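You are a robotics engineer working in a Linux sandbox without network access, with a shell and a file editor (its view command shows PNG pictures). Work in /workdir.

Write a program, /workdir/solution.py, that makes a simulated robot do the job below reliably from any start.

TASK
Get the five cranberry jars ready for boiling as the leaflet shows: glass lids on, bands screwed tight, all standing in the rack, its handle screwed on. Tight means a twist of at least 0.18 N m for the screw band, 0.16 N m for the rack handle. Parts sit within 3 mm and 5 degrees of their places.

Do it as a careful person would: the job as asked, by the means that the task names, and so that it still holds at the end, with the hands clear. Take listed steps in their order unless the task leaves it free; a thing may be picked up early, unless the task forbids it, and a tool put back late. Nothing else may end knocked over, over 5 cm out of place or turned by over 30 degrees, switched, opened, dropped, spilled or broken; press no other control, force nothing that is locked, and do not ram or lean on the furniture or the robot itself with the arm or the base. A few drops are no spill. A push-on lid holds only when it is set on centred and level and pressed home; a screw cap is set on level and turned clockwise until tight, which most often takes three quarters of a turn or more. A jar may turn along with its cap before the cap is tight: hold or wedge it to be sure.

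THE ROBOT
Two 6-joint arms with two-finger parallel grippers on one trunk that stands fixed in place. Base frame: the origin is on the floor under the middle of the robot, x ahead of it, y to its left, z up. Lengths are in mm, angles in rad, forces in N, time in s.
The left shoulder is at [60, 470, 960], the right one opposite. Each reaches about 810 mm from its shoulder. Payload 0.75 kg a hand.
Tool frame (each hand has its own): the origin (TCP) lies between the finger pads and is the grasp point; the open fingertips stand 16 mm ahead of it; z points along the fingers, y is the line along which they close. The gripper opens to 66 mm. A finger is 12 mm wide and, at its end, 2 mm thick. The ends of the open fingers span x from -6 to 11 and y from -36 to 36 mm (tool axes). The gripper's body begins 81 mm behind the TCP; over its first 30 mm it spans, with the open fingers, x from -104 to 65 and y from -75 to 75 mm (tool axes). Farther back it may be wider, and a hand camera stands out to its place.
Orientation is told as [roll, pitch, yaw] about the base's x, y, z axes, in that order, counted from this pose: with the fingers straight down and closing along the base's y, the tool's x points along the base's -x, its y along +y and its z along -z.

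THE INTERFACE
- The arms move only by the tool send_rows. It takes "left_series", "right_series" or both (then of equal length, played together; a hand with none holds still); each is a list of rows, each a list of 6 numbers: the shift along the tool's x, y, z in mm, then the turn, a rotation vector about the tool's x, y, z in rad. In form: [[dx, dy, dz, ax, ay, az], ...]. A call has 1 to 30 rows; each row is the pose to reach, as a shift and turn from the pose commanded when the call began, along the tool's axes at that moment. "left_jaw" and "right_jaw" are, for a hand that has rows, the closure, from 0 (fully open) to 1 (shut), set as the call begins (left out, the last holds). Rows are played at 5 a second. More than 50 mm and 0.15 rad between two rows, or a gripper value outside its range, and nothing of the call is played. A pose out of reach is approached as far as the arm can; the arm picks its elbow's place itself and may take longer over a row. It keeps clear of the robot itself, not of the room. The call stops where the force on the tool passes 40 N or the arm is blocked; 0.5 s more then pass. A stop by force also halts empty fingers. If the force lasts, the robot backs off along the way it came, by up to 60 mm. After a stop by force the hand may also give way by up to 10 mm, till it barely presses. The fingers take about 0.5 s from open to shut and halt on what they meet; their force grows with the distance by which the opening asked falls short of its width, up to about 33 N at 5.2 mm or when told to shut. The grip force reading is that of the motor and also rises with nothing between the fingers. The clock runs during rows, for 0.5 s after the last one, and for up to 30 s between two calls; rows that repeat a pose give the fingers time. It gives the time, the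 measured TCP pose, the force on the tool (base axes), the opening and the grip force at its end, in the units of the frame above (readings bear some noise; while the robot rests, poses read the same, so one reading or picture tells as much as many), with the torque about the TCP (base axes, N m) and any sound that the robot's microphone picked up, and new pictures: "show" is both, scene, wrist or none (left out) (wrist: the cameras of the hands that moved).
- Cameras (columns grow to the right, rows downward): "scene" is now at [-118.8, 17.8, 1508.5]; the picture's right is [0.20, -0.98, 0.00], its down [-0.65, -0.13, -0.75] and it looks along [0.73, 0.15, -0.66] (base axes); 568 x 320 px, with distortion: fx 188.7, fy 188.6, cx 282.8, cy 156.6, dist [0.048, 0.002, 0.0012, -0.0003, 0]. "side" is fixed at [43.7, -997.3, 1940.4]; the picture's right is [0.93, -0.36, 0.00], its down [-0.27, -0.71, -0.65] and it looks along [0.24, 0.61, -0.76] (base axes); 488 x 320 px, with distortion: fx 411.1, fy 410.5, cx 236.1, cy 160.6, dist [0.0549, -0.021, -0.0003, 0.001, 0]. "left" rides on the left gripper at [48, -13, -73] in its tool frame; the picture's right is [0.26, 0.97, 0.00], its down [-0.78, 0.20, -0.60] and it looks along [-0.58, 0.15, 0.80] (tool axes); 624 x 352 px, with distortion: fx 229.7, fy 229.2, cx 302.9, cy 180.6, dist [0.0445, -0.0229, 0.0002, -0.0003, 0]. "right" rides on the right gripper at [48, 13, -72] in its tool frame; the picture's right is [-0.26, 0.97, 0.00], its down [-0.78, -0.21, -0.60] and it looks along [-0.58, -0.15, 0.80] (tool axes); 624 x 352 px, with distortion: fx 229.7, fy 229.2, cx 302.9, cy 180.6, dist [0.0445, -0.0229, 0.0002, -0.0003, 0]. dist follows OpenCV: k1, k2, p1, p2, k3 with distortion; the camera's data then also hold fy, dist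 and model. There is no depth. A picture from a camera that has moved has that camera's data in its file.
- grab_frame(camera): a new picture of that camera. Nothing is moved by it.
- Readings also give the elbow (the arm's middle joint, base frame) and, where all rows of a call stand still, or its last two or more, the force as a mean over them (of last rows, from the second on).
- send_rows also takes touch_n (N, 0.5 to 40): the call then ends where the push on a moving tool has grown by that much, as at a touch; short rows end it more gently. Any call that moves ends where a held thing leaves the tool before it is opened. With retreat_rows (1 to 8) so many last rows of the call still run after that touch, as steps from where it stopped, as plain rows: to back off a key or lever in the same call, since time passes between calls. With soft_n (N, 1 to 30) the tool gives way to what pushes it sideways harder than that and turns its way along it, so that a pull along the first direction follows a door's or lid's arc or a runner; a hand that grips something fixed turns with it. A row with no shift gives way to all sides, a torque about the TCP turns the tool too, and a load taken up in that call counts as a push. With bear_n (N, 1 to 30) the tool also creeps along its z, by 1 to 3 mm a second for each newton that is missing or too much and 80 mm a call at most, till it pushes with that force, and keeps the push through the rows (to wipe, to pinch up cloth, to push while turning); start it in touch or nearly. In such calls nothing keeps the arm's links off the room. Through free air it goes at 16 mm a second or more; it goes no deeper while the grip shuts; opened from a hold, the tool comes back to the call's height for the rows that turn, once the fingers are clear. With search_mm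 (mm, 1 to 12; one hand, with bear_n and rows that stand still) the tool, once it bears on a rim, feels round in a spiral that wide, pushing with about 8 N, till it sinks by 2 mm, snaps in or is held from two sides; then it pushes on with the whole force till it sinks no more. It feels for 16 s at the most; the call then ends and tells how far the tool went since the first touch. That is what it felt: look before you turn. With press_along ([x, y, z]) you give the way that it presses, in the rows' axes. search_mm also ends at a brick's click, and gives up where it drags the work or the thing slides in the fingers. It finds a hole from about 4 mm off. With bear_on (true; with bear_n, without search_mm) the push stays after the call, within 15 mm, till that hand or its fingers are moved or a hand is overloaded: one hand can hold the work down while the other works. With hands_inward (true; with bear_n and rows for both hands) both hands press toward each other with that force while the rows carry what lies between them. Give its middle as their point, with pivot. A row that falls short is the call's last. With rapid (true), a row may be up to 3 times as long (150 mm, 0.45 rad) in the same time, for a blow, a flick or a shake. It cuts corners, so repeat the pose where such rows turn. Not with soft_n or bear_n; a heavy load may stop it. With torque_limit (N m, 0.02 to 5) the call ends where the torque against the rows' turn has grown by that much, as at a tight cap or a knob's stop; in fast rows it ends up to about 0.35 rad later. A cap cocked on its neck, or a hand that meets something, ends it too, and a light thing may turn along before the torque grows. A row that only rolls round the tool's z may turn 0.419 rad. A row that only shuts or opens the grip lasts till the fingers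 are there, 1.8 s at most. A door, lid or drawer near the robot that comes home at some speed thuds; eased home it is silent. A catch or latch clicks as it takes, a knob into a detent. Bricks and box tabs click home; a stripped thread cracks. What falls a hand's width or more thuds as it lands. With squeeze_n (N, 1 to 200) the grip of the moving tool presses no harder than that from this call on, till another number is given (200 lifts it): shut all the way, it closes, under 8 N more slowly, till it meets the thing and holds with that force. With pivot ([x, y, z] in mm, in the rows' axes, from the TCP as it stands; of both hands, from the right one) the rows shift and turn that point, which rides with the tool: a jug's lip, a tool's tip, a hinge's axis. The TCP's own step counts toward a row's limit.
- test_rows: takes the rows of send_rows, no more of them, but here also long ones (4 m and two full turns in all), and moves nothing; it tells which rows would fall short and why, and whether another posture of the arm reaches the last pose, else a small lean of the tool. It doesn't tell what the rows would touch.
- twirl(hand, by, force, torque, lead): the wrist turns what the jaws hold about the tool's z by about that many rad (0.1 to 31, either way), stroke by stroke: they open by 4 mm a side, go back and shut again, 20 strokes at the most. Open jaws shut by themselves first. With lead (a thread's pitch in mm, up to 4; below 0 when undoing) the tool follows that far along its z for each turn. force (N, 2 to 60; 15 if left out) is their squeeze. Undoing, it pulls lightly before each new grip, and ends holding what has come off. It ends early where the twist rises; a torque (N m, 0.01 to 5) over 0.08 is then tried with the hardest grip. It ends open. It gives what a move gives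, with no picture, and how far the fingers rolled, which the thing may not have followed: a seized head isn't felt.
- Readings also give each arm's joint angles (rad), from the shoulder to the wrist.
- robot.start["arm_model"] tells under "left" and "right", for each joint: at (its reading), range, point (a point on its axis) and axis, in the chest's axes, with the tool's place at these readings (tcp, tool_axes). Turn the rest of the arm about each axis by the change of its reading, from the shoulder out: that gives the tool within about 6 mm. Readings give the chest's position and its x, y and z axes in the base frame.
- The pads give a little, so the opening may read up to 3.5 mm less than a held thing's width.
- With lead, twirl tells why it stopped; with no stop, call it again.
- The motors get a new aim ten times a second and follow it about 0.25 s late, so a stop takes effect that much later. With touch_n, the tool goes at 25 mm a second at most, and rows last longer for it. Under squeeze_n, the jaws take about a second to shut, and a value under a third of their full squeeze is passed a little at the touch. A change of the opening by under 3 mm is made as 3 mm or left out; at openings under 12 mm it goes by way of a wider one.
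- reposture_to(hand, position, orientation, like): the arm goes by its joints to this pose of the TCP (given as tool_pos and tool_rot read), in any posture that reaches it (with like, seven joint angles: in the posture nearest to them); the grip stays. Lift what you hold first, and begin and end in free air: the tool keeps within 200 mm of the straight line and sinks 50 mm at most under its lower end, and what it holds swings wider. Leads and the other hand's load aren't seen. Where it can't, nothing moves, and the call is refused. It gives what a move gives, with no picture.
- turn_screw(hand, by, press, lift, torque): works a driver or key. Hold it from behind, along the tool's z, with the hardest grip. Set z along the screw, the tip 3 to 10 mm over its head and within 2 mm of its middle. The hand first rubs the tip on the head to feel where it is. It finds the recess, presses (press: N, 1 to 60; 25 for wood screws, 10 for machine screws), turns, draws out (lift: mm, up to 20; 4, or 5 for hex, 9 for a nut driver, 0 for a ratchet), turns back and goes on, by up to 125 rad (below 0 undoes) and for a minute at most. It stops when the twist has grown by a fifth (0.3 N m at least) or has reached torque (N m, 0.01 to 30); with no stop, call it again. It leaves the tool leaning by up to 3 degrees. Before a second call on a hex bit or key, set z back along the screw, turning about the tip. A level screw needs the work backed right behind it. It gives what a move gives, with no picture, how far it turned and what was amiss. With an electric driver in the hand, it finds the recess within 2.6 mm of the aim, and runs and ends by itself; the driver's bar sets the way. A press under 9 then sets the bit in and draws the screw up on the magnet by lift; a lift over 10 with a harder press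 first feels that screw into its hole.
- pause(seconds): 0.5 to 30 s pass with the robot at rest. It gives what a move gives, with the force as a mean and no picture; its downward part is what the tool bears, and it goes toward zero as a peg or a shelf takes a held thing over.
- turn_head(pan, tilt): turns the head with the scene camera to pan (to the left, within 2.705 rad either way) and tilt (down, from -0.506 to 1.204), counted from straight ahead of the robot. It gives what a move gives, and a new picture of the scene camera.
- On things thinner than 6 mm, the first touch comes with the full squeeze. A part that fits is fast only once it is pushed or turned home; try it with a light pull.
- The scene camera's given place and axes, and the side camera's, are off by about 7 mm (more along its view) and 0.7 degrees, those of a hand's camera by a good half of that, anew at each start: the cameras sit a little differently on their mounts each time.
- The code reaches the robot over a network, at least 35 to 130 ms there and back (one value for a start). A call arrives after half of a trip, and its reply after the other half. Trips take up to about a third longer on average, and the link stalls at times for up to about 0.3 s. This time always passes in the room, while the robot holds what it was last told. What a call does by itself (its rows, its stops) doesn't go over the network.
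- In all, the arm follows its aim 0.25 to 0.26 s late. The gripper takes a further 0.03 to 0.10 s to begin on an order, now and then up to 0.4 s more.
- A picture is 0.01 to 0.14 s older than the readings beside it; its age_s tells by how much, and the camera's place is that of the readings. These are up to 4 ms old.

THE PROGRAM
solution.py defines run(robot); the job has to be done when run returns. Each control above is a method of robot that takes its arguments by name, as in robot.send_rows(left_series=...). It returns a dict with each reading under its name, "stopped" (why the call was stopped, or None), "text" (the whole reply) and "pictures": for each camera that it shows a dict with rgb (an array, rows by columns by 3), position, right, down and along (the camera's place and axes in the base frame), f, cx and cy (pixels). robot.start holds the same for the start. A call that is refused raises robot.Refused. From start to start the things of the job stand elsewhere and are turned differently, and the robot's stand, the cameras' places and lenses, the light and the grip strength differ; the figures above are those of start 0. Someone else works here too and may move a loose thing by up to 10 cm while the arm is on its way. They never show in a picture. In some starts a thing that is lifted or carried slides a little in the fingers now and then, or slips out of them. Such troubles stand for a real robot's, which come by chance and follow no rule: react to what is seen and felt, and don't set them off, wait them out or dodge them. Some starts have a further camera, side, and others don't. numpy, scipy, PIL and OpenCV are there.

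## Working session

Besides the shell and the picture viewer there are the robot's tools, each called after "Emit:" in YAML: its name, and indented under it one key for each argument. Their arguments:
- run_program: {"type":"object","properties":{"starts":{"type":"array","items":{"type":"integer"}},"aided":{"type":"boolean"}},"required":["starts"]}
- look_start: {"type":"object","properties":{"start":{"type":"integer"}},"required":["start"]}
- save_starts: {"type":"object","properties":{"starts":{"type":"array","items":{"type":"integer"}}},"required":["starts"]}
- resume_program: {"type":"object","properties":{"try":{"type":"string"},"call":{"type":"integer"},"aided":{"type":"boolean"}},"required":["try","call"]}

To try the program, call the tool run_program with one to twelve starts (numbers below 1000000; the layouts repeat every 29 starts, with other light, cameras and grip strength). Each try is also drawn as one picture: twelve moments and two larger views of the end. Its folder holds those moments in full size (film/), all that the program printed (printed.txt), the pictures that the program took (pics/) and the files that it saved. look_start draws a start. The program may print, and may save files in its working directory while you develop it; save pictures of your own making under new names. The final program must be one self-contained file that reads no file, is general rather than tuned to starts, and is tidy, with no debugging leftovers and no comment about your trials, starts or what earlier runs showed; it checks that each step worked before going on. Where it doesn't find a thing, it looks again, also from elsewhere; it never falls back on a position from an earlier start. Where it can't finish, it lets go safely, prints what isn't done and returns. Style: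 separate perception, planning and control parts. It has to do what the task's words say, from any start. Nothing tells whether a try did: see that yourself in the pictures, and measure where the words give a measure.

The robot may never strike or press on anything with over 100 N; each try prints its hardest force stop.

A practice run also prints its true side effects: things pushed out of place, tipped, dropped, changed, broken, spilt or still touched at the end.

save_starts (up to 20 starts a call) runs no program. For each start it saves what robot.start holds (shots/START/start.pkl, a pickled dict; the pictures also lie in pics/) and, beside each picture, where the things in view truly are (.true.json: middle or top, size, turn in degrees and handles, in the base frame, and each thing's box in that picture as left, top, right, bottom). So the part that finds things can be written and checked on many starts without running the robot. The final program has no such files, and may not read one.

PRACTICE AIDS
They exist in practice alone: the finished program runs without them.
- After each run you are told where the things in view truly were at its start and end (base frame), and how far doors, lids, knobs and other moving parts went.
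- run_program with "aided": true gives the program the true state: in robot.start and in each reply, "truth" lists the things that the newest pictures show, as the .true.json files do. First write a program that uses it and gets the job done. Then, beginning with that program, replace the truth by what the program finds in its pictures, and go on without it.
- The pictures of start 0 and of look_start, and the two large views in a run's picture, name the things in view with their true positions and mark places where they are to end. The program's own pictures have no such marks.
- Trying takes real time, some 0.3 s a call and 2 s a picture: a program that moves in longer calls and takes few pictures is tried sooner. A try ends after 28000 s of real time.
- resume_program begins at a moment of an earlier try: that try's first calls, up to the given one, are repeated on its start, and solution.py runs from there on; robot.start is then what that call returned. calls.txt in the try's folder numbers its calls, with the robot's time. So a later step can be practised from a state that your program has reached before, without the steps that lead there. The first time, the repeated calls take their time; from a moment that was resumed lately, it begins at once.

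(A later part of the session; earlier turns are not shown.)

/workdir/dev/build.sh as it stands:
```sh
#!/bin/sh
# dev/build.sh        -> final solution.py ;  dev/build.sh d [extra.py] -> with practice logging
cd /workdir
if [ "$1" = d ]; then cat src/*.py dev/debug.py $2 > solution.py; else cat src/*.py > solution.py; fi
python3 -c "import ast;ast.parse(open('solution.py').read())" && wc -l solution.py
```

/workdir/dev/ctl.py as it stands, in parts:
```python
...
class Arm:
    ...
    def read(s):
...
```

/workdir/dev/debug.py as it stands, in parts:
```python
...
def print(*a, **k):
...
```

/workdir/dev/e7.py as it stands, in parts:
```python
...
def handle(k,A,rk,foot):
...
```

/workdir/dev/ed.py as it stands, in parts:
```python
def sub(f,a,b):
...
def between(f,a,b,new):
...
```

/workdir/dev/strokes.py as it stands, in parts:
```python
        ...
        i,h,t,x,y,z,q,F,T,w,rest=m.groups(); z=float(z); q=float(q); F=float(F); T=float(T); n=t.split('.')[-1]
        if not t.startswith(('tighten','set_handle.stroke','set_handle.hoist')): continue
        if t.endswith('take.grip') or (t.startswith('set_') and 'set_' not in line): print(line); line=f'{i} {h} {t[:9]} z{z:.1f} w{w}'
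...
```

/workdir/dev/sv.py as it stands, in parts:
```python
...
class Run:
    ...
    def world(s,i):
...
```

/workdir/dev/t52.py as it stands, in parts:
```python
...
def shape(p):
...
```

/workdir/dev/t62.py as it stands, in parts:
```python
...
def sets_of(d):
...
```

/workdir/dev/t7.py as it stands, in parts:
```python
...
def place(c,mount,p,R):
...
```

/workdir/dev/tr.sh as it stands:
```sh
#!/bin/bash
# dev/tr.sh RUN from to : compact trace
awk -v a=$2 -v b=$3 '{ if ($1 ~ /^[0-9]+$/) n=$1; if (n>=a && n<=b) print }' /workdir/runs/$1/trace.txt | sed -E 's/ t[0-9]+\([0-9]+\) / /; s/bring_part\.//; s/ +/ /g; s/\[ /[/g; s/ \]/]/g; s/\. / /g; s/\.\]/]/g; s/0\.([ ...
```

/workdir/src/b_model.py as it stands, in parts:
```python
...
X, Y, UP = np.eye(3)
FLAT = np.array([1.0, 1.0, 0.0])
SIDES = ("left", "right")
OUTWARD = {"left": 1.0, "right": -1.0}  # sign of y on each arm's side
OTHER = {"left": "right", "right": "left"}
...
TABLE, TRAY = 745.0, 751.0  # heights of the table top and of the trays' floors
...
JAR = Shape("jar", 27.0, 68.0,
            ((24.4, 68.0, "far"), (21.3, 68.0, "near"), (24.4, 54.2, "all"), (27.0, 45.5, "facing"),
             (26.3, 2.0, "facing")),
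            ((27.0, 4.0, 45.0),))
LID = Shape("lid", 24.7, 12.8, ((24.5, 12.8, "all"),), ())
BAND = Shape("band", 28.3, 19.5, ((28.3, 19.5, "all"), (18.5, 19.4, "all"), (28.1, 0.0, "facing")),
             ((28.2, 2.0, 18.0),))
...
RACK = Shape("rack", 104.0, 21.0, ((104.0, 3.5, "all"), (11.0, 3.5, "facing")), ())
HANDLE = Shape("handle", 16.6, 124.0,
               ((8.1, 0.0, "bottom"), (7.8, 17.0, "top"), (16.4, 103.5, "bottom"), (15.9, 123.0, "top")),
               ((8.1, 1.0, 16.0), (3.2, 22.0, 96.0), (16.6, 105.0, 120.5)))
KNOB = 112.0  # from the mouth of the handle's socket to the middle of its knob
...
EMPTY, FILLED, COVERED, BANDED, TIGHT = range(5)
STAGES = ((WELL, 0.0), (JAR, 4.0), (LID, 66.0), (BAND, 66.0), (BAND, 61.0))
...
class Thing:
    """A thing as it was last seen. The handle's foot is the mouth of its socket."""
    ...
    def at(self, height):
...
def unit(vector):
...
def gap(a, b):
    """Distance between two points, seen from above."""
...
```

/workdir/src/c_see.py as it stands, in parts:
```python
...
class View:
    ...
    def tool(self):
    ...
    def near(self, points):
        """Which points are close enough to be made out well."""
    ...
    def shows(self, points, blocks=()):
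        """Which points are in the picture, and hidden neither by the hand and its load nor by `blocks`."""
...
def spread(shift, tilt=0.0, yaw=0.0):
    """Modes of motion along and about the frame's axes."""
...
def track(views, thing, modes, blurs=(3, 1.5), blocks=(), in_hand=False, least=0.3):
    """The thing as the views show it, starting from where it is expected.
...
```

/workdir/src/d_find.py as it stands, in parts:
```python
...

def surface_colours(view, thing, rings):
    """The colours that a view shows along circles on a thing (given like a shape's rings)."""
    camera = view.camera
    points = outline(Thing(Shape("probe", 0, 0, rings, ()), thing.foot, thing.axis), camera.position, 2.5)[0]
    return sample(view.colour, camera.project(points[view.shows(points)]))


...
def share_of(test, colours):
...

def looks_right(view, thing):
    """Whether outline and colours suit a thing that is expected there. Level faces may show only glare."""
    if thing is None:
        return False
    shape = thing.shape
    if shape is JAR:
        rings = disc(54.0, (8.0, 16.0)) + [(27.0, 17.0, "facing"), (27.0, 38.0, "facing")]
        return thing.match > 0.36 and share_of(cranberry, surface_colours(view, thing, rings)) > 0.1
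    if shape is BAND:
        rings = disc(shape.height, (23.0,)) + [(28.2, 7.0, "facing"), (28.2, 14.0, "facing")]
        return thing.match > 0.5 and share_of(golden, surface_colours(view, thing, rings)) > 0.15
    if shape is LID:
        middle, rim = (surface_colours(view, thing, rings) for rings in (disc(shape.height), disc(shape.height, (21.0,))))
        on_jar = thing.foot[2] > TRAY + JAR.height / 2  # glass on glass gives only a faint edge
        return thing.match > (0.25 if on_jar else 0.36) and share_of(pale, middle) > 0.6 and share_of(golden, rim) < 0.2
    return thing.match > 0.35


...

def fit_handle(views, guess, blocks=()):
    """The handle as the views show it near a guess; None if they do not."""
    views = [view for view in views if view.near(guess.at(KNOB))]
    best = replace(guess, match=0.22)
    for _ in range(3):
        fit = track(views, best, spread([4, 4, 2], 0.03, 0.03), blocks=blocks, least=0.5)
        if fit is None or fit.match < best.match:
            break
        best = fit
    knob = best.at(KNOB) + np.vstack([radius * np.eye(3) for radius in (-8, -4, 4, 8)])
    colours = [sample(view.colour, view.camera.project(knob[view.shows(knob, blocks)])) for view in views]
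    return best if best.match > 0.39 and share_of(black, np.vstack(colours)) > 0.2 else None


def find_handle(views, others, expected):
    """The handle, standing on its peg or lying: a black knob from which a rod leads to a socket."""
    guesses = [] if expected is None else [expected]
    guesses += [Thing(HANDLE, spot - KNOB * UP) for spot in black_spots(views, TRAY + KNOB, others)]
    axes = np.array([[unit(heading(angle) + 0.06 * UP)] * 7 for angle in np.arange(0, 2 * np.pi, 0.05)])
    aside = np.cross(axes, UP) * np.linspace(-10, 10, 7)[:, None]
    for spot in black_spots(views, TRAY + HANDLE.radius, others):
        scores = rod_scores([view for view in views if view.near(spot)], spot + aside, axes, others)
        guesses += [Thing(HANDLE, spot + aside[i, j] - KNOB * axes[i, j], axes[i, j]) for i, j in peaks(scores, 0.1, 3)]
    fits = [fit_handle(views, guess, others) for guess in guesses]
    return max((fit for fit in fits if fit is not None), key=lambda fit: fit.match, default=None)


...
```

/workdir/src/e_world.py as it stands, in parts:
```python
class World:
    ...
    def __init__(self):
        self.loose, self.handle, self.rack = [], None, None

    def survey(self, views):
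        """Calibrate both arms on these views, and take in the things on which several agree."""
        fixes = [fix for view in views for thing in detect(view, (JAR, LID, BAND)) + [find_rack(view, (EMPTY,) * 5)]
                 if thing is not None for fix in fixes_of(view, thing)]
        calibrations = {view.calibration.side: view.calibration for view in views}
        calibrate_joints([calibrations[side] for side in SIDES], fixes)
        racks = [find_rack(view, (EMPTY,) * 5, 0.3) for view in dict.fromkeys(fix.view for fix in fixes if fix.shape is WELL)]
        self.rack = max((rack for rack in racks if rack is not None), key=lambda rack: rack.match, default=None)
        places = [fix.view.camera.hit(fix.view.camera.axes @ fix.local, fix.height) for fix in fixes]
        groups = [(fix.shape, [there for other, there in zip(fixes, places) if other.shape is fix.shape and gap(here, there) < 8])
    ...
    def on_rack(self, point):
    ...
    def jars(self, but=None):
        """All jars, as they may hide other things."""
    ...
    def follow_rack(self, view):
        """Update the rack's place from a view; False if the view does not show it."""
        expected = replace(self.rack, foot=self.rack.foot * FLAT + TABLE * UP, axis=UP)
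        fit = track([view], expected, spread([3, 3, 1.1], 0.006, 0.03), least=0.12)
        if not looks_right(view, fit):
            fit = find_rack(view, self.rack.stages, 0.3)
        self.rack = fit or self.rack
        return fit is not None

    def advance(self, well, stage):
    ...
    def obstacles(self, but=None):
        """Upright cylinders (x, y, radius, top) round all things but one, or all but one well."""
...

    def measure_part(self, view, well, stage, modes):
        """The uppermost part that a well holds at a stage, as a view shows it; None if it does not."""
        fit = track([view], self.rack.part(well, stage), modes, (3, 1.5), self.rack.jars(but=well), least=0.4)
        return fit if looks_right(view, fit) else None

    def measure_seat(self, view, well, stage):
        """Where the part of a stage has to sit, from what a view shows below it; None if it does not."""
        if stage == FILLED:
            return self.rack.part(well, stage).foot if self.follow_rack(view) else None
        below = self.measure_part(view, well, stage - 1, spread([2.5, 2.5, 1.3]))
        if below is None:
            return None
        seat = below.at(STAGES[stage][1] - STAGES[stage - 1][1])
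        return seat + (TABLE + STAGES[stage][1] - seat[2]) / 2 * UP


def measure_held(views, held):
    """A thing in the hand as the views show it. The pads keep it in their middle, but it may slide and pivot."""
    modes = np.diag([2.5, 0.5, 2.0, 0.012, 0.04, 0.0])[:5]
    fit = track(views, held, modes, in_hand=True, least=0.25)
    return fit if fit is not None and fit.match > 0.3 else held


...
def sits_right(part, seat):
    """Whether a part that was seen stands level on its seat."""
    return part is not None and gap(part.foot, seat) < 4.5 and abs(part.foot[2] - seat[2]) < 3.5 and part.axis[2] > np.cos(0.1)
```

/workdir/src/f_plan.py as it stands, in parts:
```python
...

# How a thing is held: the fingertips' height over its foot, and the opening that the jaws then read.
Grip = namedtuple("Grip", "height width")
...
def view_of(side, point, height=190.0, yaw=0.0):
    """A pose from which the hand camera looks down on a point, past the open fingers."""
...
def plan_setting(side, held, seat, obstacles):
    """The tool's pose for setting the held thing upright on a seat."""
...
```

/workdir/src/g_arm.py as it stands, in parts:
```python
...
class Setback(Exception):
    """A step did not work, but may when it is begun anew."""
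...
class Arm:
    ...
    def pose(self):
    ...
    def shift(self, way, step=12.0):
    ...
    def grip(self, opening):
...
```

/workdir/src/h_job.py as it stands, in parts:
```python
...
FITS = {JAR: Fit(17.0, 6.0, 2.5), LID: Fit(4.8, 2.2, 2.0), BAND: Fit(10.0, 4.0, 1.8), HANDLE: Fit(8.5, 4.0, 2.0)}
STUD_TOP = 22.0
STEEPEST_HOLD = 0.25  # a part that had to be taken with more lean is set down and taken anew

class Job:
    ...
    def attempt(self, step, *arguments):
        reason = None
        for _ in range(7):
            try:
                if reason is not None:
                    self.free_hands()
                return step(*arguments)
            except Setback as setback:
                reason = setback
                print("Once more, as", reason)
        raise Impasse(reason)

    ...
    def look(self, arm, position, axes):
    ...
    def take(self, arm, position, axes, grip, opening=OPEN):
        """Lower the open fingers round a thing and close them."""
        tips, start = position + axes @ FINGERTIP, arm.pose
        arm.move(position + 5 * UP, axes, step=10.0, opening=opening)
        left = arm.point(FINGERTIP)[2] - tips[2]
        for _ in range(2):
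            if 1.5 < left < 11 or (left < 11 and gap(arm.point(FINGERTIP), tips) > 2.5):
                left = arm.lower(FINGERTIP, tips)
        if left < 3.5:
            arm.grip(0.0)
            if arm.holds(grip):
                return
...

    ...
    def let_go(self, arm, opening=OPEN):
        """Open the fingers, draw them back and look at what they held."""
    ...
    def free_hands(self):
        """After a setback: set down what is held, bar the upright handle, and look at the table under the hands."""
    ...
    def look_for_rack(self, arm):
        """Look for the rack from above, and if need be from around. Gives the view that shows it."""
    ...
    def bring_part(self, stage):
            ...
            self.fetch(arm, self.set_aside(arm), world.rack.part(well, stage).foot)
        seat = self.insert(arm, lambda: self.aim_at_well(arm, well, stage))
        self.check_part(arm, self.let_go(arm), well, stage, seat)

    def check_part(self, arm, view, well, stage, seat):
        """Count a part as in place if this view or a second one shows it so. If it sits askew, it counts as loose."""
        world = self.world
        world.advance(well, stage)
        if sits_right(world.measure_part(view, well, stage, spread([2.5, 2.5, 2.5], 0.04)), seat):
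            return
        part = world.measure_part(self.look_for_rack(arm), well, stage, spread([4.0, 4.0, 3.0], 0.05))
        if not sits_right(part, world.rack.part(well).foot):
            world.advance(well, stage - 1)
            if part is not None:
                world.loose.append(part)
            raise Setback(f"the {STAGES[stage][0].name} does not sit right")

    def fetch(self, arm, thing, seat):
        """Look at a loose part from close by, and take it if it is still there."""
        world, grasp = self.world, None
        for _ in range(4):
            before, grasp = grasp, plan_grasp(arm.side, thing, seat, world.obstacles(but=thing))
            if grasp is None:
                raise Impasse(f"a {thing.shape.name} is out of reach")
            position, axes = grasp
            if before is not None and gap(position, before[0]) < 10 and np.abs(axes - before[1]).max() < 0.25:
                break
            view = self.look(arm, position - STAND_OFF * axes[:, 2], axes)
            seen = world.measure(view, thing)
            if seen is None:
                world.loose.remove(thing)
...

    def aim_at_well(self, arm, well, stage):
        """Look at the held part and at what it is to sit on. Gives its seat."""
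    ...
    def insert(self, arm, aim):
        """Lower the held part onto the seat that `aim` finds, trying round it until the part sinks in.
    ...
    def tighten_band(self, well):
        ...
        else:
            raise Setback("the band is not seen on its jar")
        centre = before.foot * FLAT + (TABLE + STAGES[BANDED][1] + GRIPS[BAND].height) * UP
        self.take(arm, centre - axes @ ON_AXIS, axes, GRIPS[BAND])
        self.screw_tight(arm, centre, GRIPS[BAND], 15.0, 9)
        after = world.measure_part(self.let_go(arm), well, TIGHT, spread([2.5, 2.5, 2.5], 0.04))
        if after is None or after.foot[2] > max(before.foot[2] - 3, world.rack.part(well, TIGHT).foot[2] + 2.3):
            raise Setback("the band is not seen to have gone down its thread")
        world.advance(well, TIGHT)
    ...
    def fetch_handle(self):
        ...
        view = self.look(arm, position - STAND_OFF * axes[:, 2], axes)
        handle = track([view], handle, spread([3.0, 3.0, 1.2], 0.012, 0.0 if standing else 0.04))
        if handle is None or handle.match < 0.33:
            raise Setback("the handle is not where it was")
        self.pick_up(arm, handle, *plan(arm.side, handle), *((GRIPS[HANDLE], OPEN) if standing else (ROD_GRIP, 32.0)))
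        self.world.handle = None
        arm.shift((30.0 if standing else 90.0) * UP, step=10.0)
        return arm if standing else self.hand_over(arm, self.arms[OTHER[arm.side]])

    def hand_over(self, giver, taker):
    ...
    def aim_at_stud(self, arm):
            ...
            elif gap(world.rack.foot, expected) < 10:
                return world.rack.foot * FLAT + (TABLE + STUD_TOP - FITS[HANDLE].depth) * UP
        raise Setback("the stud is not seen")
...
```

```bash
cd /workdir && rm -rf /tmp/src_021 && cp -r src /tmp/src_021 && cat dev/ed.py && python3 - <<'E'
exec(open('/workdir/dev/ed.py').read())
# ---- handle: colours
sub('d_find.py','''def surface_colours(view, thing, rings):''','''def surface_colours(view, thing, rings, blocks=()):''')
sub('d_find.py','''points[view.shows(points)]))''','''points[view.shows(points, blocks)]))''')
sub('d_find.py','''def looks_right(view, thing):''','''def steely(*channels):
    brightest = np.max(channels, axis=0)
    return np.clip(brightest / 130, 0, 1) * np.clip(1.6 - 7 * np.ptp(channels, axis=0) / (brightest + 25), 0, 1)


def looks_right(view, thing):''')
between('d_find.py','def fit_handle(','def find_handle(','''def fit_handle(views, guess, modes, blocks=()):
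    """The handle as the views show it near a guess; None if they do not. As its edges are faint, its colours count too."""
    views, best = [view for view in views if view.near(guess.at(KNOB))], replace(guess, match=0.0)
    for _ in range(3):
        fit = track(views, best, modes, blocks=blocks, least=0.4)
        if fit is None or fit.match < max(best.match, 0.22):
            break
        best = fit
    if best.match == 0:
        return None
    for test, radius, heights in ((steely, 2.0, range(4, 92, 5)), (black, 10.0, (106, 112, 118))):
        rings = [(radius, height, "all") for height in heights]
        best.match += 0.2 * share_of(test, np.vstack([surface_colours(view, best, rings, blocks) for view in views]))
    return best if best.match > 0.62 else None


''')
sub('d_find.py','fits = [fit_handle(views, guess, others) for guess in guesses]','fits = [fit_handle(views, guess, spread([4, 4, 2], 0.03, 0.03), others) for guess in guesses]')
sub('h_job.py','''        handle = track([view], handle, spread([3.0, 3.0, 1.2], 0.012, 0.0 if standing else 0.04))
        if handle is None or handle.match < 0.33:
''','''        handle = fit_handle([view], handle, spread([3.0, 3.0, 1.0], 0.012, 0.0 if standing else 0.04))
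        if handle is None:
''')
sub('h_job.py','''        arm.shift((30.0 if standing else 90.0) * UP, step=10.0)
        return arm if standing else self.hand_over(arm, self.arms[OTHER[arm.side]])
''','''        if standing:
            arm.shift(30 * UP, step=10.0)
            return arm
        if handle.axis @ (self.world.rack.foot - handle.foot) > 0:  # the socket points away, and may stick in what lies there
            arm.shift(50 * handle.axis + 20 * UP, step=6.0)
        arm.shift(80 * UP, step=10.0)
        return self.hand_over(arm, self.arms[OTHER[arm.side]])
''')
# ---- grips
between('f_plan.py','# How a thing is held','ON_AXIS','''# How a thing is held: the fingertips' height over its foot, by how much they may fall short of
# that, and the opening that the jaws then read.
Grip = namedtuple("Grip", "height slack width")
GRIPS = {JAR: Grip(38.0, 8.0, 53.1), LID: Grip(9.0, 3.5, 47.1), BAND: Grip(6.0, 6.0, 54.2), RACK: Grip(3.5, 8.0, 21.0),
         HANDLE: Grip(105.0, 6.0, 32.2)}
ROD_GRIP = Grip(50.0, 7.0, 5.8)
''')
sub('h_job.py','if left < 3.5:','if left < grip.slack:')
# ---- level per arm
sub('e_world.py','''        self.loose, self.handle, self.rack = [], None, None
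''','''        self.loose, self.handle, self.rack = [], None, None
        self.excess = {side: [0.0] for side in SIDES}  # by how much each arm measured the jars in the rack too high

    def floor(self, side):
        """The height that the table has under the rack, as that arm measures it."""
        return TABLE + np.mean(self.excess[side])

    def rack_for(self, side):
        """The rack, standing level at the height that suits that arm."""
        return replace(self.rack, foot=self.rack.foot * FLAT + self.floor(side) * UP, axis=UP)
''')
sub('e_world.py','''        expected = replace(self.rack, foot=self.rack.foot * FLAT + TABLE * UP, axis=UP)
        fit = track([view], expected, spread''','''        fit = track([view], self.rack_for(view.calibration.side), spread''')
between('e_world.py','    def measure_part(','def measure_held(','''    def measure_part(self, view, well, stage, modes):
        """The uppermost part that a well holds at a stage, as a view shows it; None if it does not."""
        side = view.calibration.side
        fit = track([view], self.rack_for(side).part(well, stage), modes, (3, 1.5), self.rack.jars(but=well), least=0.4)
        if not looks_right(view, fit):
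            return None
        excess = fit.foot[2] - TABLE - STAGES[stage][1]
        if stage == FILLED and abs(excess) < 5:
            self.excess[side].append(excess)
        return fit

    def measure_seat(self, view, well, stage):
        """Where the part of a stage has to sit, from what a view shows below it; None if it does not."""
        if stage == FILLED:
            below = self.rack.part(well) if self.follow_rack(view) else None
        else:
            below = self.measure_part(view, well, stage - 1, spread([2.5, 2.5, 1.3 if stage == COVERED else 0.5]))
        return None if below is None else below.foot * FLAT + (self.floor(view.calibration.side) + STAGES[stage][1]) * UP


''')
sub('e_world.py','''gap(part.foot, seat) < 4.5 and abs(part.foot[2] - seat[2]) < 3.5 and''','''gap(part.foot, seat) < 4.5 and -5.5 < part.foot[2] - seat[2] < 3.5 and''')
# ---- review of a well
between('h_job.py','        seat = self.insert(arm, lambda: self.aim_at_well','    def fetch(self','''        try:
            seat = self.insert(arm, lambda: self.aim_at_well(arm, well, stage))
            if not sits_right(world.measure_part(self.let_go(arm), well, stage, SEATED), seat):
                raise Setback(f"the {thing.shape.name} is not seen to sit right")
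        except Setback:
            if not world.on_rack(arm.pose[0]) or not self.well_has_reached(arm, well, stage):
                raise
        world.advance(well, stage)

    def well_has_reached(self, arm, well, stage):
        """Whether two more views show the part of a stage in its place. If it sits askew, it counts as loose."""
        self.free_hands()
        parts = list(self.parts_seen(arm, well, stage))
        seat = self.world.rack_for(arm.side).part(well, stage).foot
        if len(parts) == 2 and any(sits_right(part, seat) for part in parts):
            return True
        self.world.loose += parts[1:]
        return False

    def parts_seen(self, arm, well, stage):
        """The part of a stage as the views from two sides of its well show it, if they do."""
        for yaw in (0.7, -0.7):
            view = self.look(arm, *view_of(arm.side, self.world.rack.part(well).foot, 150.0, yaw))
            self.world.follow_rack(view)
            part = self.world.measure_part(view, well, stage, SEATED)
            if part is not None:
                yield part

''')
sub('h_job.py','''STUD_TOP = 22.0
''','''SEATED = spread([2.5, 2.5, 2.5], 0.04)  # how far a part that was let go may be from its seat
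STUD_TOP = 22.0
''')
sub('h_job.py','''        centre = before.foot * FLAT + (TABLE + STAGES[BANDED][1] + GRIPS[BAND].height) * UP
''','''        centre = before.foot * FLAT + (world.floor(arm.side) + STAGES[BANDED][1] + GRIPS[BAND].height) * UP
''')
sub('h_job.py','''        after = world.measure_part(self.let_go(arm), well, TIGHT, spread([2.5, 2.5, 2.5], 0.04))
        if after is None or after.foot[2] > max(before.foot[2] - 3, world.rack.part(well, TIGHT).foot[2] + 2.3):
''','''        after = world.measure_part(self.let_go(arm), well, TIGHT, SEATED) or next(self.parts_seen(arm, well, TIGHT), None)
        if after is None or after.foot[2] > max(before.foot[2] - 3, world.floor(arm.side) + STAGES[TIGHT][1] + 2.3):
''')
sub('h_job.py','''return world.rack.foot * FLAT + (TABLE + STUD_TOP - FITS[HANDLE].depth) * UP''','''return world.rack_for(arm.side).at(STUD_TOP - FITS[HANDLE].depth)''')
sub('h_job.py','for _ in range(7):','for _ in range(10):')
E
grep -n "check_part\|=> None" -r dev/*.py src/*.py | head; sh dev/tr.sh 021_start93 292 296
```

```text
def sub(f,a,b):
    f='/workdir/'+(f if '/' in f else 'src/'+f); s=open(f).read(); assert s.count(a)==1,(f,a,s.count(a)); open(f,'w').write(s.replace(a,b))
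def between(f,a,b,new):
    f='/workdir/'+(f if '/' in f else 'src/'+f); s=open(f).read(); assert s.count(a)==1,(f,a,s.count(a)); i=s.index(a); j=s.index(b,i) if b else len(s); open(f,'w').write(s[:i]+new+s[j:])
292 l tighten_band.look [245.1 32.2 868.4] z(.001 -.007) F [3 -4 -1] Tz -.11 w 65.8 PIC 
 part 1 band [243.9 35.7 808.4] ax(.004 .002) m.80 rel [0.1 2.8 -5] 
293 l tighten_band.take.move [244.9 32.3 822.4] z(.001 -.005) F [1 -1 3] Tz -.04 w 65.8 
294 l tighten_band.take.lower [243.2 35.2 814.8] z(-.006 .012) F [-0 3 1] Tz -.06 w 65.8 
 lower off [-1.1 2.3 -2.2]
295 l tighten_band.take.lower [243.9 33.1 814.4] z(-.003 .002) F [-0 -1 1] Tz -.02 w 65.8 
 lower off [-0.4 0.3 -2.6]
296 l tighten_band.take.grip [244.1 33.1 814.4] z(-.002 .003) F [1 1 3] Tz -.04 w 53.4 
```

```bash
cd /workdir && grep -c "part [0-9] None" runs/02*/trace.txt | tr '\n' ' '; python3 - <<'E'
exec(open('/workdir/dev/ed.py').read())
between('h_job.py','    def aim_at_well(','    def insert(','''    def aim_at_well(self, arm, well, stage):
        """Look at the held part and at what it is to sit on. Gives its seat, if need be from the rack's place alone."""
        world, rack_is_checked = self.world, False
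        viewpoint = np.array([0.0, 0.0, 45.0] if stage == FILLED else [6.0, -58.0 * OUTWARD[arm.side], 50.0])
        for _ in range(4):
            expected = world.rack_for(arm.side).part(well, stage).foot
            setting = plan_setting(arm.side, arm.held, expected, world.obstacles(but=well))
            if setting is None:
                raise Setback("the well is out of reach with this grasp")
            position, axes = setting
            view = self.look(arm, position - axes @ viewpoint, axes)
            arm.held = view.held = measure_held([view], arm.held)
            seat = world.measure_seat(view, well, stage)
            if seat is not None and gap(seat, expected) < 10:
                return seat
            if seat is None and rack_is_checked:
                return expected
            self.look_for_rack(arm)
            rack_is_checked = True
        raise Setback("the seat is not seen")

''')
E
cat dev/fake.py | head -80; cat dev/resume.py
```

```text
runs/020_start1/trace.txt:2 runs/020_start12/trace.txt:4 runs/020_start22/trace.txt:0 runs/020_start3/trace.txt:0 runs/021_start87/trace.txt:0 runs/021_start91/trace.txt:0 runs/021_start92/trace.txt:0 runs/021_start93/trace.txt:1 runs/021_start94/trace.txt:0 runs/021_start95/trace.txt:0 runs/021_start96/trace.txt:0 runs/021_start97/trace.txt:40 """kinematic smoke test: ideal robot, perception stubbed by truth of shots/N"""
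import sys; exec(open('/workdir/dev/load.py').read()); exec(open('/workdir/dev/debug.py').read())
class Fake:
    class Refused(Exception): pass
    trace='/tmp/fake_trace.txt'
    def __init__(s,n,handle):
        s.start=pickle.load(open(f'/workdir/shots/{n}/start.pkl','rb')); T={}
        for f in glob.glob(f'/workdir/shots/{n}/**/*.true.json',recursive=True):
            j=json.load(open(f)); j=j if isinstance(j,list) else [v for v in j.values() if isinstance(v,list)][0]
            for t in truths({'truth':[x for x in j if x['name'].split()[-1] in('jar','lid','band','rack')]}): T[(t.shape.name,)+tuple(t.foot[:2].round())]=t
        s.things=list(T.values()); s.handle=handle; s.q={h:read_joints(s.start,h) for h in SIDES}; s.c={h:s.q[h]-sag(s.q[h]) for h in SIDES}; s.w={h:66. for h in SIDES}; s.t=0; s.roll=0; s.worst=[]; s.bend=(9,0); s.pics=0
    def send_rows(s,**k):
        h='left' if 'left_series' in k else 'right'; rows=np.array(k[h+'_series']); assert 1<=len(rows)<=30,len(rows); p0,R0=forward(h,s.c[h]); prev=np.zeros(6); stop=None
        f=sys._getframe(); L={}
        while f: L.setdefault(f.f_code.co_name,f.f_locals); f=f.f_back
        if h+'_jaw' in k:
            j=k[h+'_jaw']; assert 0<=j<=1
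            s.w[h]=66*(1-j) if j<1 else L['take']['grip'].width if 'take' in L else 32.2 if 'hand_over' in L else L['regrip']['grip'].width
        for r in rows:
            d=turn_of(turn(prev[3:]).T@turn(r[3:])); pure=np.abs(d[:2]).max()<1e-4 and np.abs(r[:3]-prev[:3]).max()<1e-2
            if np.linalg.norm(r[:3]-prev[:3])>50 or np.linalg.norm(r[3:]-prev[3:])>(.419 if pure else .15): raise s.Refused('row limit %s %s'%(r-prev,d))
            prev=r; c=inverse(h,p0+R0@r[:3],R0@turn(r[3:])); c[5]=s.c[h][5]+wrap(c[5]-s.c[h][5]); dq=abs(c[5]-s.c[h][5]); s.c[h]=c; s.t+=.2; s.bend=min(s.bend,(round(c[4],2),len(_LOG)))
            assert np.linalg.norm(forward(h,c)[0]-p0-R0@r[:3])<.5,'reach'; assert abs(c[5])<3.04 and c[4]<2.19 and -1.8<c[1]<1.2 and c[2]<3.1,c
            x=c+sag(s.q[h]); b=friction(s.q[h]); q=np.clip(s.q[h],x-b,x+b)
            if 'stroke' in L or 'press' in L or 'relax' in L or ('hoist' in L and 'insert' not in L and 'set_handle' in L): q[:5]=s.q[h][:5]
            s.q[h]=q
            if 'torque_limit' in k:
                s.roll+=dq
                if s.roll>(8 if s.w[h]>40 else 19): stop='the torque grew'; s.c[h]=s.q[h].copy(); break
        if 'let_go' in L and 'set_handle' not in L: s.roll=0
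        s.t+=.7; o={'clock':s.t,'stopped':stop,'pictures':s.start['pictures']}; s.pics+='show' in k
        for h in SIDES:
            p,R=forward(h,s.q[h]); o.update({h+'_tool_pos':p,h+'_tool_rot':Rotation.from_matrix(R@fingers_down(0)).as_euler('xyz'),h+'_joint angles':np.insert(s.q[h],2,0),h+'_grip_width':s.w[h],h+'_wrist_force':[0,0,0],h+'_wrist_torque':[0,0,.4*('wrench' in L and 'roll' in L and 'torque_limit' not in k)]})
        return o
def track(views,t,*a,**k): return replace(t,match=.9)
def looks_right(v,t): return t is not None
unmistakable=looks_right
def detect(*a): return []
def calibrate_mount(*a): return 1
def find_handle(*a): return F.handle
def sv(w,views): w.loose=[t for t in F.things if t.shape is not RACK]; w.rack=[t for t in F.things if t.shape is RACK][0]; w.handle=F.handle
World.survey=sv
_e=easiest
def easiest(side,poses,opening,ob):
    r=_e(side,poses,opening,ob)
    if r is not None: F.worst.append((round(clearance(r[0]+hand_points(opening)@r[1].T,ob)),round(float(np.arccos(min(1,-r[1][2,2]))),2)))
    return r
for n in map(int,sys.argv[1:]):
    a=n*1.3; ax=unit(heading(a)+.07*UP); H=Thing(HANDLE,np.array([625,480,751.])) if n%5==2 else Thing(HANDLE,np.array([640,520,764.])-62*ax,ax)
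    F=Fake(n,H); print(n,''.join(sorted(t.shape.name[0] for t in F.things)),end=' ',file=sys.stdout); t=time.time()
    try: run(F)
    except Exception as e: _tb.print_exc(limit=-4)
    _print('   sim %.0f s, calls %d, pics %d, cpu %.1f'%(F.t,len(_LOG),F.pics,time.time()-t),'bend',F.bend,'min clr',min(F.worst or [0]),'max lean',max([w[1] for w in F.worst] or [0])); _LOG.clear()
"""dev/resume.py RUN idx : builds a practice solution.py that goes on from that STEP of the run (resume_program call=idx)"""
import sys,pickle,os
S=pickle.load(open(f'/workdir/runs/{sys.argv[1]}/states.pkl','rb'))[int(sys.argv[2])]
open('/tmp/res.py','w').write('_S = '+repr(S)+'''
def _thing(p): return None if p is None else Thing({s.name: s for s in (JAR, LID, BAND, RACK, HANDLE)}[p[0]], np.array(p[1]), np.array(p[2]), p[3], tuple(p[4]))
def _ci(c, side, start):
    a = _S['arms'][side]; c.side, c.offsets, c.mount = side, np.array(a['o']), Camera(tuple(np.array(x) for x in a['lens']), np.array(a['p']), np.array(a['R']))
Calibration.__init__ = _ci
def survey(job):
    w = job.world; w.loose, w.rack, w.handle = [_thing(t) for t in _S['loose']], _thing(_S['rack']), _thing(_S['handle'])
    for h, m in job.arms.items(): m.lag = np.array(_S['arms'][h]['lag'])
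def draw_rack(job): pass
Job.survey, Job.draw_rack = survey, draw_rack
''')
os.system('/workdir/dev/build.sh d /tmp/res.py')
```

```bash
cd /workdir && sed -i 's/^def find_handle(\*a): return F.handle/def find_handle(*a): return F.handle\ndef fit_handle(v,h,*a): return h/' dev/fake.py && timeout 300 python3 dev/fake.py 0 2 | cut -c1-200; cat > dev/t73.py <<'E'
# regression of find_handle on dataset t61
exec(open('/workdir/dev/t62.py').read().split("if __name__")[0])
def work(d):
    T=d['true'] or ([709,394,761],[-1,.02,.06]); T=Thing(HANDLE,np.array(T[0],float),unit(np.array(T[1],float))); out=[]; n=[0,0,0]
    for name,vs,others in sets_of(d):
        f=find_handle(vs,others,None); ok=f is not None and gap(f.foot,T.foot)<20 and gap(f.at(KNOB),T.at(KNOB))<15
        if name=='survey' or name.endswith('+') and gap(vs[0].tool[0],T.at(50))<60 or name=='s0': out.append('%s:%s'%(name,'-' if f is None else '%.2f'%f.match if ok else 'FALSE%.2f'%f.match))
        elif f is not None and not ok: out.append('(%s:F%.2f)'%(name,f.match))
    return d['run']+' '+' '.join(out)
with Pool(2) as p: print('\n'.join(p.map(work,D,1)))
E
timeout 500 python3 dev/t73.py
```

```text
0 bbbbbjjjjjlllllr Done: five closed jars stand in the rack, and its handle is on.
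   sim 814 s, calls 416, pics 81, cpu 4.6 bend (np.float64(0.56), 97) min clr (12, 0.0) max lean 0.5
2 bbbbbjjjjjlllllr Done: five closed jars stand in the rack, and its handle is on.
   sim 774 s, calls 399, pics 78, cpu 4.4 bend (np.float64(0.61), 90) min clr (12, 0.0) max lean 0.36
015_start52 survey:0.89 s0:1.01 (s6:F0.63)
015_start53 survey:0.88 s0:- (s8:F0.63)
015_start54 survey:0.88 s0:- (s5:F0.86) (s8:F0.67)
015_start55 survey:0.81 s0:0.90 (s11:F0.66)
015_start56 survey:0.88 s0:0.83 (s6:F0.65)
015_start57 survey:0.84 s0:0.78
015_start58 survey:0.85 s0:0.86
015_start60 survey:0.95 s0:0.78 (s2:F0.63) (s3:F0.65) (s8:F0.64)
019_start2 survey:0.89 s0:0.79 373+:0.80
020_start1 survey:0.82 s0:0.85 (s5:F0.67) 421+:0.74
020_start12 survey:- (517:F0.64) s0:0.76 (s7:F0.68) 514+:0.88
020_start22 survey:0.95 s0:- 417+:0.83 440+:0.79
020_start3 survey:0.87 s0:0.77 (s5:F0.64)
021_start87 survey:0.83 s0:- (s9:F0.64) 404+:0.72
021_start91 survey:0.79 s0:- 397+:0.73
021_start92 survey:0.83 s0:- (s9:F0.62) 408+:0.86
021_start93 survey:0.90 s0:- (s2:F0.63) 403+:0.84
021_start94 survey:0.78 s0:- (s2:F0.65) 370+:0.93
021_start95 survey:1.06 s0:- (s2:F0.66) 371+:0.98
021_start96 survey:- s0:- (s9:F0.65) 370+:0.70
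```

```bash
cd /workdir; python3 dev/resume.py 021_start87 401; sed -n '400,404p' runs/021_start87/calls.txt | cut -c1-150
```

```text
1854 solution.py
400 732.6 s send_rows
401 734.1 s send_rows
402 739.0 s send_rows
403 744.4 s send_rows
404 747.3 s send_rows
```

Emit:
resume_program:
  try: "021_start87"
  call: 401

```text
start 87: the program ran to its end; ended at 1551 s after 334 calls; force stops 0; side effects: wash shorts was pushed out of place; picture: runs/022_start87/film.png
truly, at the start (base frame, mm): preserving rack middle [563.0, 93.0, 756.0], turned -86.0 degrees; cranberry jar middle [623.0, 375.0, 785.0], turned -90.0 degrees; glass sealing lid middle [623.0, -89.0, 757.0], turned -90.0 degrees; cranberry jar middle [623.0, 289.0, 785.0], turned -90.0 degrees; glass sealing lid middle [623.0, -175.0, 757.0], turned -90.0 degrees; cranberry jar middle [535.0, 461.0, 785.0], turned -90.0 degrees; glass sealing lid middle [623.0, -261.0, 757.0], turned -90.0 degrees; cranberry jar middle [535.0, 375.0, 785.0], turned -90.0 degrees; glass sealing lid middle [547.0, -131.0, 757.0], turned -156.0 degrees; cranberry jar middle [535.0, 289.0, 785.0], turned -90.0 degrees; glass sealing lid middle [517.0, -243.0, 757.0], turned 75.0 degrees; screw band middle [435.0, 423.0, 761.0], turned 34.0 degrees; screw band middle [447.0, 289.0, 761.0], turned -90.0 degrees; screw band middle [447.0, -89.0, 761.0], turned -90.0 degrees; screw band middle [447.0, -175.0, 761.0], turned -90.0 degrees; screw band middle [447.0, -261.0, 761.0], turned -90.0 degrees
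truly, at the end (base frame, mm): preserving rack middle [314.0, 10.0, 756.0], turned -85.0 degrees; cranberry jar middle [385.0, 15.0, 783.0], turned -167.0 degrees; glass sealing lid middle [252.0, 47.0, 817.0], turned 121.0 degrees; cranberry jar middle [341.0, -56.0, 783.0], turned 99.0 degrees; glass sealing lid middle [384.0, 15.0, 817.0], turned -145.0 degrees; cranberry jar middle [330.0, 79.0, 783.0], turned 95.0 degrees; cranberry jar middle [252.0, 48.0, 783.0], turned 130.0 degrees; glass sealing lid middle [259.0, -39.0, 817.0], turned -146.0 degrees; cranberry jar middle [260.0, -38.0, 783.0], turned -141.0 degrees; glass sealing lid middle [341.0, -56.0, 817.0], turned -40.0 degrees; screw band middle [385.0, 15.0, 816.0], turned -123.0 degrees; screw band middle [330.0, 79.0, 816.0], turned -3.0 degrees; screw band middle [260.0, -38.0, 816.0], turned 176.0 degrees; screw band middle [341.0, -56.0, 816.0], turned 47.0 degrees; screw band middle [252.0, 48.0, 816.0], turned 110.0 degrees; rack handle middle [295.0, -62.0, 767.0], turned 154.0 degrees
Once more, as the handle is not where it was
Once more, as the handle does not sink in
Once more, as the handle does not sink in
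Once more, as the handle does not sink in
Once more, as the handle slipped out of the fingers
Once more, as the handle was not found
Once more, as the handle was not found
Once more, as the handle was not found
Once more, as the handle was not found
Once more, as the handle was not found
Stopping, as the handle was not found
Not done: 1 handle to screw on
```

```bash
cd /workdir; sh dev/tr.sh 022_start87 0 48 | sed 's/set_handle\.//; s/fetch_handle\.//' | cut -c1-160; python3 dev/lp.py 022_start87 -l | cut -c1-900
```

```text
STEP 0 survey
STEP 0 draw_rack
STEP 0 set_handle
1 r locate_handle.take_arm.park [322.4 -231 929] z(.008 .003) F [4 4 -1] Tz .04 w 65.3 
2 r locate_handle.take_arm.park [285.2 -440.4 1001.4] z(-.012 .005) F [-0 -0 -3] Tz .05 w 65.3 
3 l locate_handle.look [611.9 507.6 890.1] z(.005 -.005) F [-10 -2 -2] Tz .05 w 65.7 PIC 
4 l locate_handle.look [612.7 485.1 883.2] z(.002 .001) F [1 0 2] Tz -.05 w 65.7 PIC 
 handle handle [642.1 547 757.1] ax(-.309 -.946) m.67
5 l look [622.4 495.9 825.4] z(.002 -.001) F [-0 -1 1] Tz .04 w 65.7 
6 l look [626.9 498.4 803.7] z(-.001 .002) F [-7 -0 2] Tz .08 w 65.7 PIC 
!! Once more, as the handle is not where it was
7 l locate_handle.look [613 510.8 885.9] z(.007 -.002) F [0 -0 -3] Tz -.05 w 65.7 PIC 
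8 l locate_handle.look [613.8 490.1 885.1] z(.012 -.002) F [2 0 2] Tz -.05 w 65.7 PIC 
 handle handle [641.4 546.5 762] ax(-.302 -.953) m.66
9 l look [619.7 496.6 823.1] z(-.008 -.000) F [-9 -0 0] Tz .05 w 65.7 
10 l look [627.8 497.4 805.8] z(.005 .001) F [-9 -1 1] Tz .07 w 65.7 PIC 
11 l pick_up.take.move [627.2 496.9 762.4] z(.007 -.001) F [1 -0 2] Tz .06 w 31.7 
12 l pick_up.take.lower [626.7 497.1 756.1] z(.003 -.000) F [2 0 5] Tz .02 w 31.7 
 lower off [0.7 0.5 0.8]
13 l pick_up.take.grip [626.1 497 756.1] z(-.001 -.001) F [-4 0 4] Tz .03 w 5.0 
14 l shift.move [610.3 452 778.4] z(-.001 .001) F [7 -0 -4] Tz -.08 w 5.0 
15 l shift.move [609.3 452.3 856.1] z(-.004 .004) F [0 0 -4] Tz 0.0 w 5.0 
16 l hand_over [329.6 11.8 908.3] z(-.007 -.675) F [-4 6 -2] Tz -0.1 w 5.0 
17 r hand_over [327.9 -113.9 1028.5] z(-.002 .704) F [-4 -3 -2] Tz -.02 w 65.3 
18 r hand_over [327.7 -57.3 981.5] z(-.002 .711) F [-3 -2 0] Tz .04 w 65.3 PIC 
19 r hand_over.move [330.4 -22.7 954.1] z(.010 .727) F [-2 -1 1] Tz 0.0 w 65.3 
20 r hand_over.grip [330.1 -21.7 953.9] z(.007 .729) F [-1 -4 1] Tz .07 w 32.3 
21 l hand_over.grip [331.1 9.6 909.6] z(-.001 -.680) F [-2 3 0] Tz -.05 w 39.9 
22 l hand_over.shift.move [328.6 55.4 961.1] z(-.005 -.684) F [3 -4 -1] Tz .02 w 39.9 
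23 l hand_over.park [286.8 439.1 1002.9] z(-.007 -.002) F [4 -1 -0] Tz -.06 w 39.9 
24 r insert.aim_at_stud.look [310.1 -101.2 950.9] z(-.014 .258) F [-2 -4 -1] Tz -0.1 w 32.3 
25 r insert.aim_at_stud.look [296.2 -139.7 950.5] z(-.006 .003) F [-2 -4 -0] Tz -.06 w 32.3 PIC 
26 r insert.aim_at_stud.look [315.1 10.2 951.4] z(-.009 -.012) F [-4 -9 -1] Tz .06 w 32.3 PIC 
 held handle [6.1 0 120.2] ax(-.010 -.000) m.40 -> handle [5.8 -0.3 122.6] ax(-.010 -.001) m.54 est [315.5 10.9 905.9]
 rack True rack [316.2 10.3 744.3] ax(-.004 .005) m.56 yaw4.4 
27 r insert [316.5 9.9 882.7] z(-.004 -.008) F [-0 2 1] Tz -.01 w 32.3 
28 r insert.lower [317.8 12.2 875.5] z(-.002 -.002) F [-3 -5 8] Tz -.01 w 32.3 
 lower off [2.6 3.4 8.6]
29 r insert.hoist [317.3 11.8 881.8] z(-.001 .002) F [4 6 0] Tz 0.0 w 32.3 
30 r insert.lower [317.2 12.5 875.7] z(-.005 .001) F [-3 -6 6] Tz 0.0 w 32.3 
 lower off [1.7 4 8.8]
31 r insert.hoist [316.7 11.9 882.3] z(-.001 .007) F [2 4 -0] Tz -.04 w 32.3 
32 r insert.lower [318.3 13 875.5] z(.001 .005) F [-0 -1 5] Tz -.03 w 32.3 
 lower off [3.4 5 8.6]
33 r insert.hoist [318.3 13.9 884.1] z(.007 .016) F [4 7 0] Tz -.06 w 32.3 
34 r insert.aim_at_stud.look [294.7 -140.8 948.1] z(-.013 -.014) F [3 4 1] Tz .05 w 32.3 PIC 
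35 r insert.aim_at_stud.look [317.3 7.7 954.1] z(-.007 -.007) F [-4 -8 1] Tz 0.1 w 32.3 PIC 
 held handle [5.8 -0.3 122.6] ax(-.010 -.001) m.54 -> handle [5.7 -0.3 122.9] ax(-.011 -.001) m.55 est [317.6 8.5 908.4]
 rack True rack [316.4 10.2 744.3] ax(-.004 .004) m.62 yaw4.4 
36 r insert [317.3 8.8 882.4] z(-.006 -.005) F [0 1 -0] Tz 0.1 w 32.3 
37 r insert.lower [317.6 11.5 875.1] z(-.009 .001) F [-2 -6 6] Tz .05 w 32.3 
 lower off [1.5 3 7.9]
38 r insert.hoist [317.4 11.6 883.7] z(-.003 .009) F [4 7 0] Tz .04 w 32.3 
39 r insert.lower [319.2 11 875.2] z(-.001 -.001) F [-2 -5 7] Tz .04 w 32.3 
 lower off [1.8 2.2 8]
40 r insert.hoist [317.9 9.2 881.5] z(-.002 -.005) F [3 4 1] Tz .05 w 32.3 
41 r insert.lower [318.5 13.8 875] z(-.003 .009) F [-3 -6 6] Tz .04 w 32.3 
 lower off [1.9 4.4 7.8]
42 r insert.hoist [317.9 13 883.5] z(-.001 .014) F [3 6 -0] Tz .04 w 32.3 
43 r insert.aim_at_stud.look [296.5 -139.1 949.6] z(-.009 -.004) F [3 5 -0] Tz -.04 w 32.3 PIC 
44 r insert.aim_at_stud.look [317.1 8.3 954.6] z(-.006 -.001) F [-4 -8 -3] Tz .03 w 32.3 PIC 
 held handle [5.7 -0.3 122.9] ax(-.011 -.001) m.55 -> handle [5.6 -0.2 123.1] ax(-.011 -.003) m.57 est [317.3 9.3 908.7]
 rack True rack [316.6 10.4 744.2] ax(-.003 .004) m.61 yaw4.3 
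45 r insert [317.5 9.7 882.8] z(-.008 -.006) F [1 0 2] Tz -.04 w 32.3 
46 r insert.lower [317.7 12.9 875.1] z(-.010 .001) F [-2 -3 7] Tz .07 w 32.3 
 lower off [2.1 2.4 7.8]
47 r insert.hoist [316.8 12.4 882.8] z(-.007 .003) F [4 6 -2] Tz .03 w 32.3 
48 r insert.lower [316 12.3 875.2] z(-.015 -.002) F [-2 -5 7] Tz .03 w 32.3 
 lower off [0.9 3 7.8]
0r:start 3l:set_handle.fetch_handle.locate_handle.look 4l:set_handle.fetch_handle.locate_handle.look 6l:set_handle.fetch_handle.look 7l:set_handle.fetch_handle.locate_handle.look 8l:set_handle.fetch_handle.locate_handle.look 10l:set_handle.fetch_handle.look 18r:set_handle.fetch_handle.hand_over 25r:set_handle.insert.aim_at_stud.look 26r:set_handle.insert.aim_at_stud.look 34r:set_handle.insert.aim_at_stud.look 35r:set_handle.insert.aim_at_stud.look 43r:set_handle.insert.aim_at_stud.look 44r:set_handle.insert.aim_at_stud.look 52r:set_handle.insert.aim_at_stud.look 53r:set_handle.insert.aim_at_stud.look 61r:set_handle.insert.aim_at_stud.look 62r:set_handle.insert.aim_at_stud.look 70r:set_handle.insert.aim_at_stud.look 71r:set_handle.insert.aim_at_stud.look 80l:free_hands.look 81r:set_handle.insert.aim_at_stud.look 82r:set_handle.insert.aim_at_stud.look 90r:set_handle.insert.aim_at_stud.look
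```

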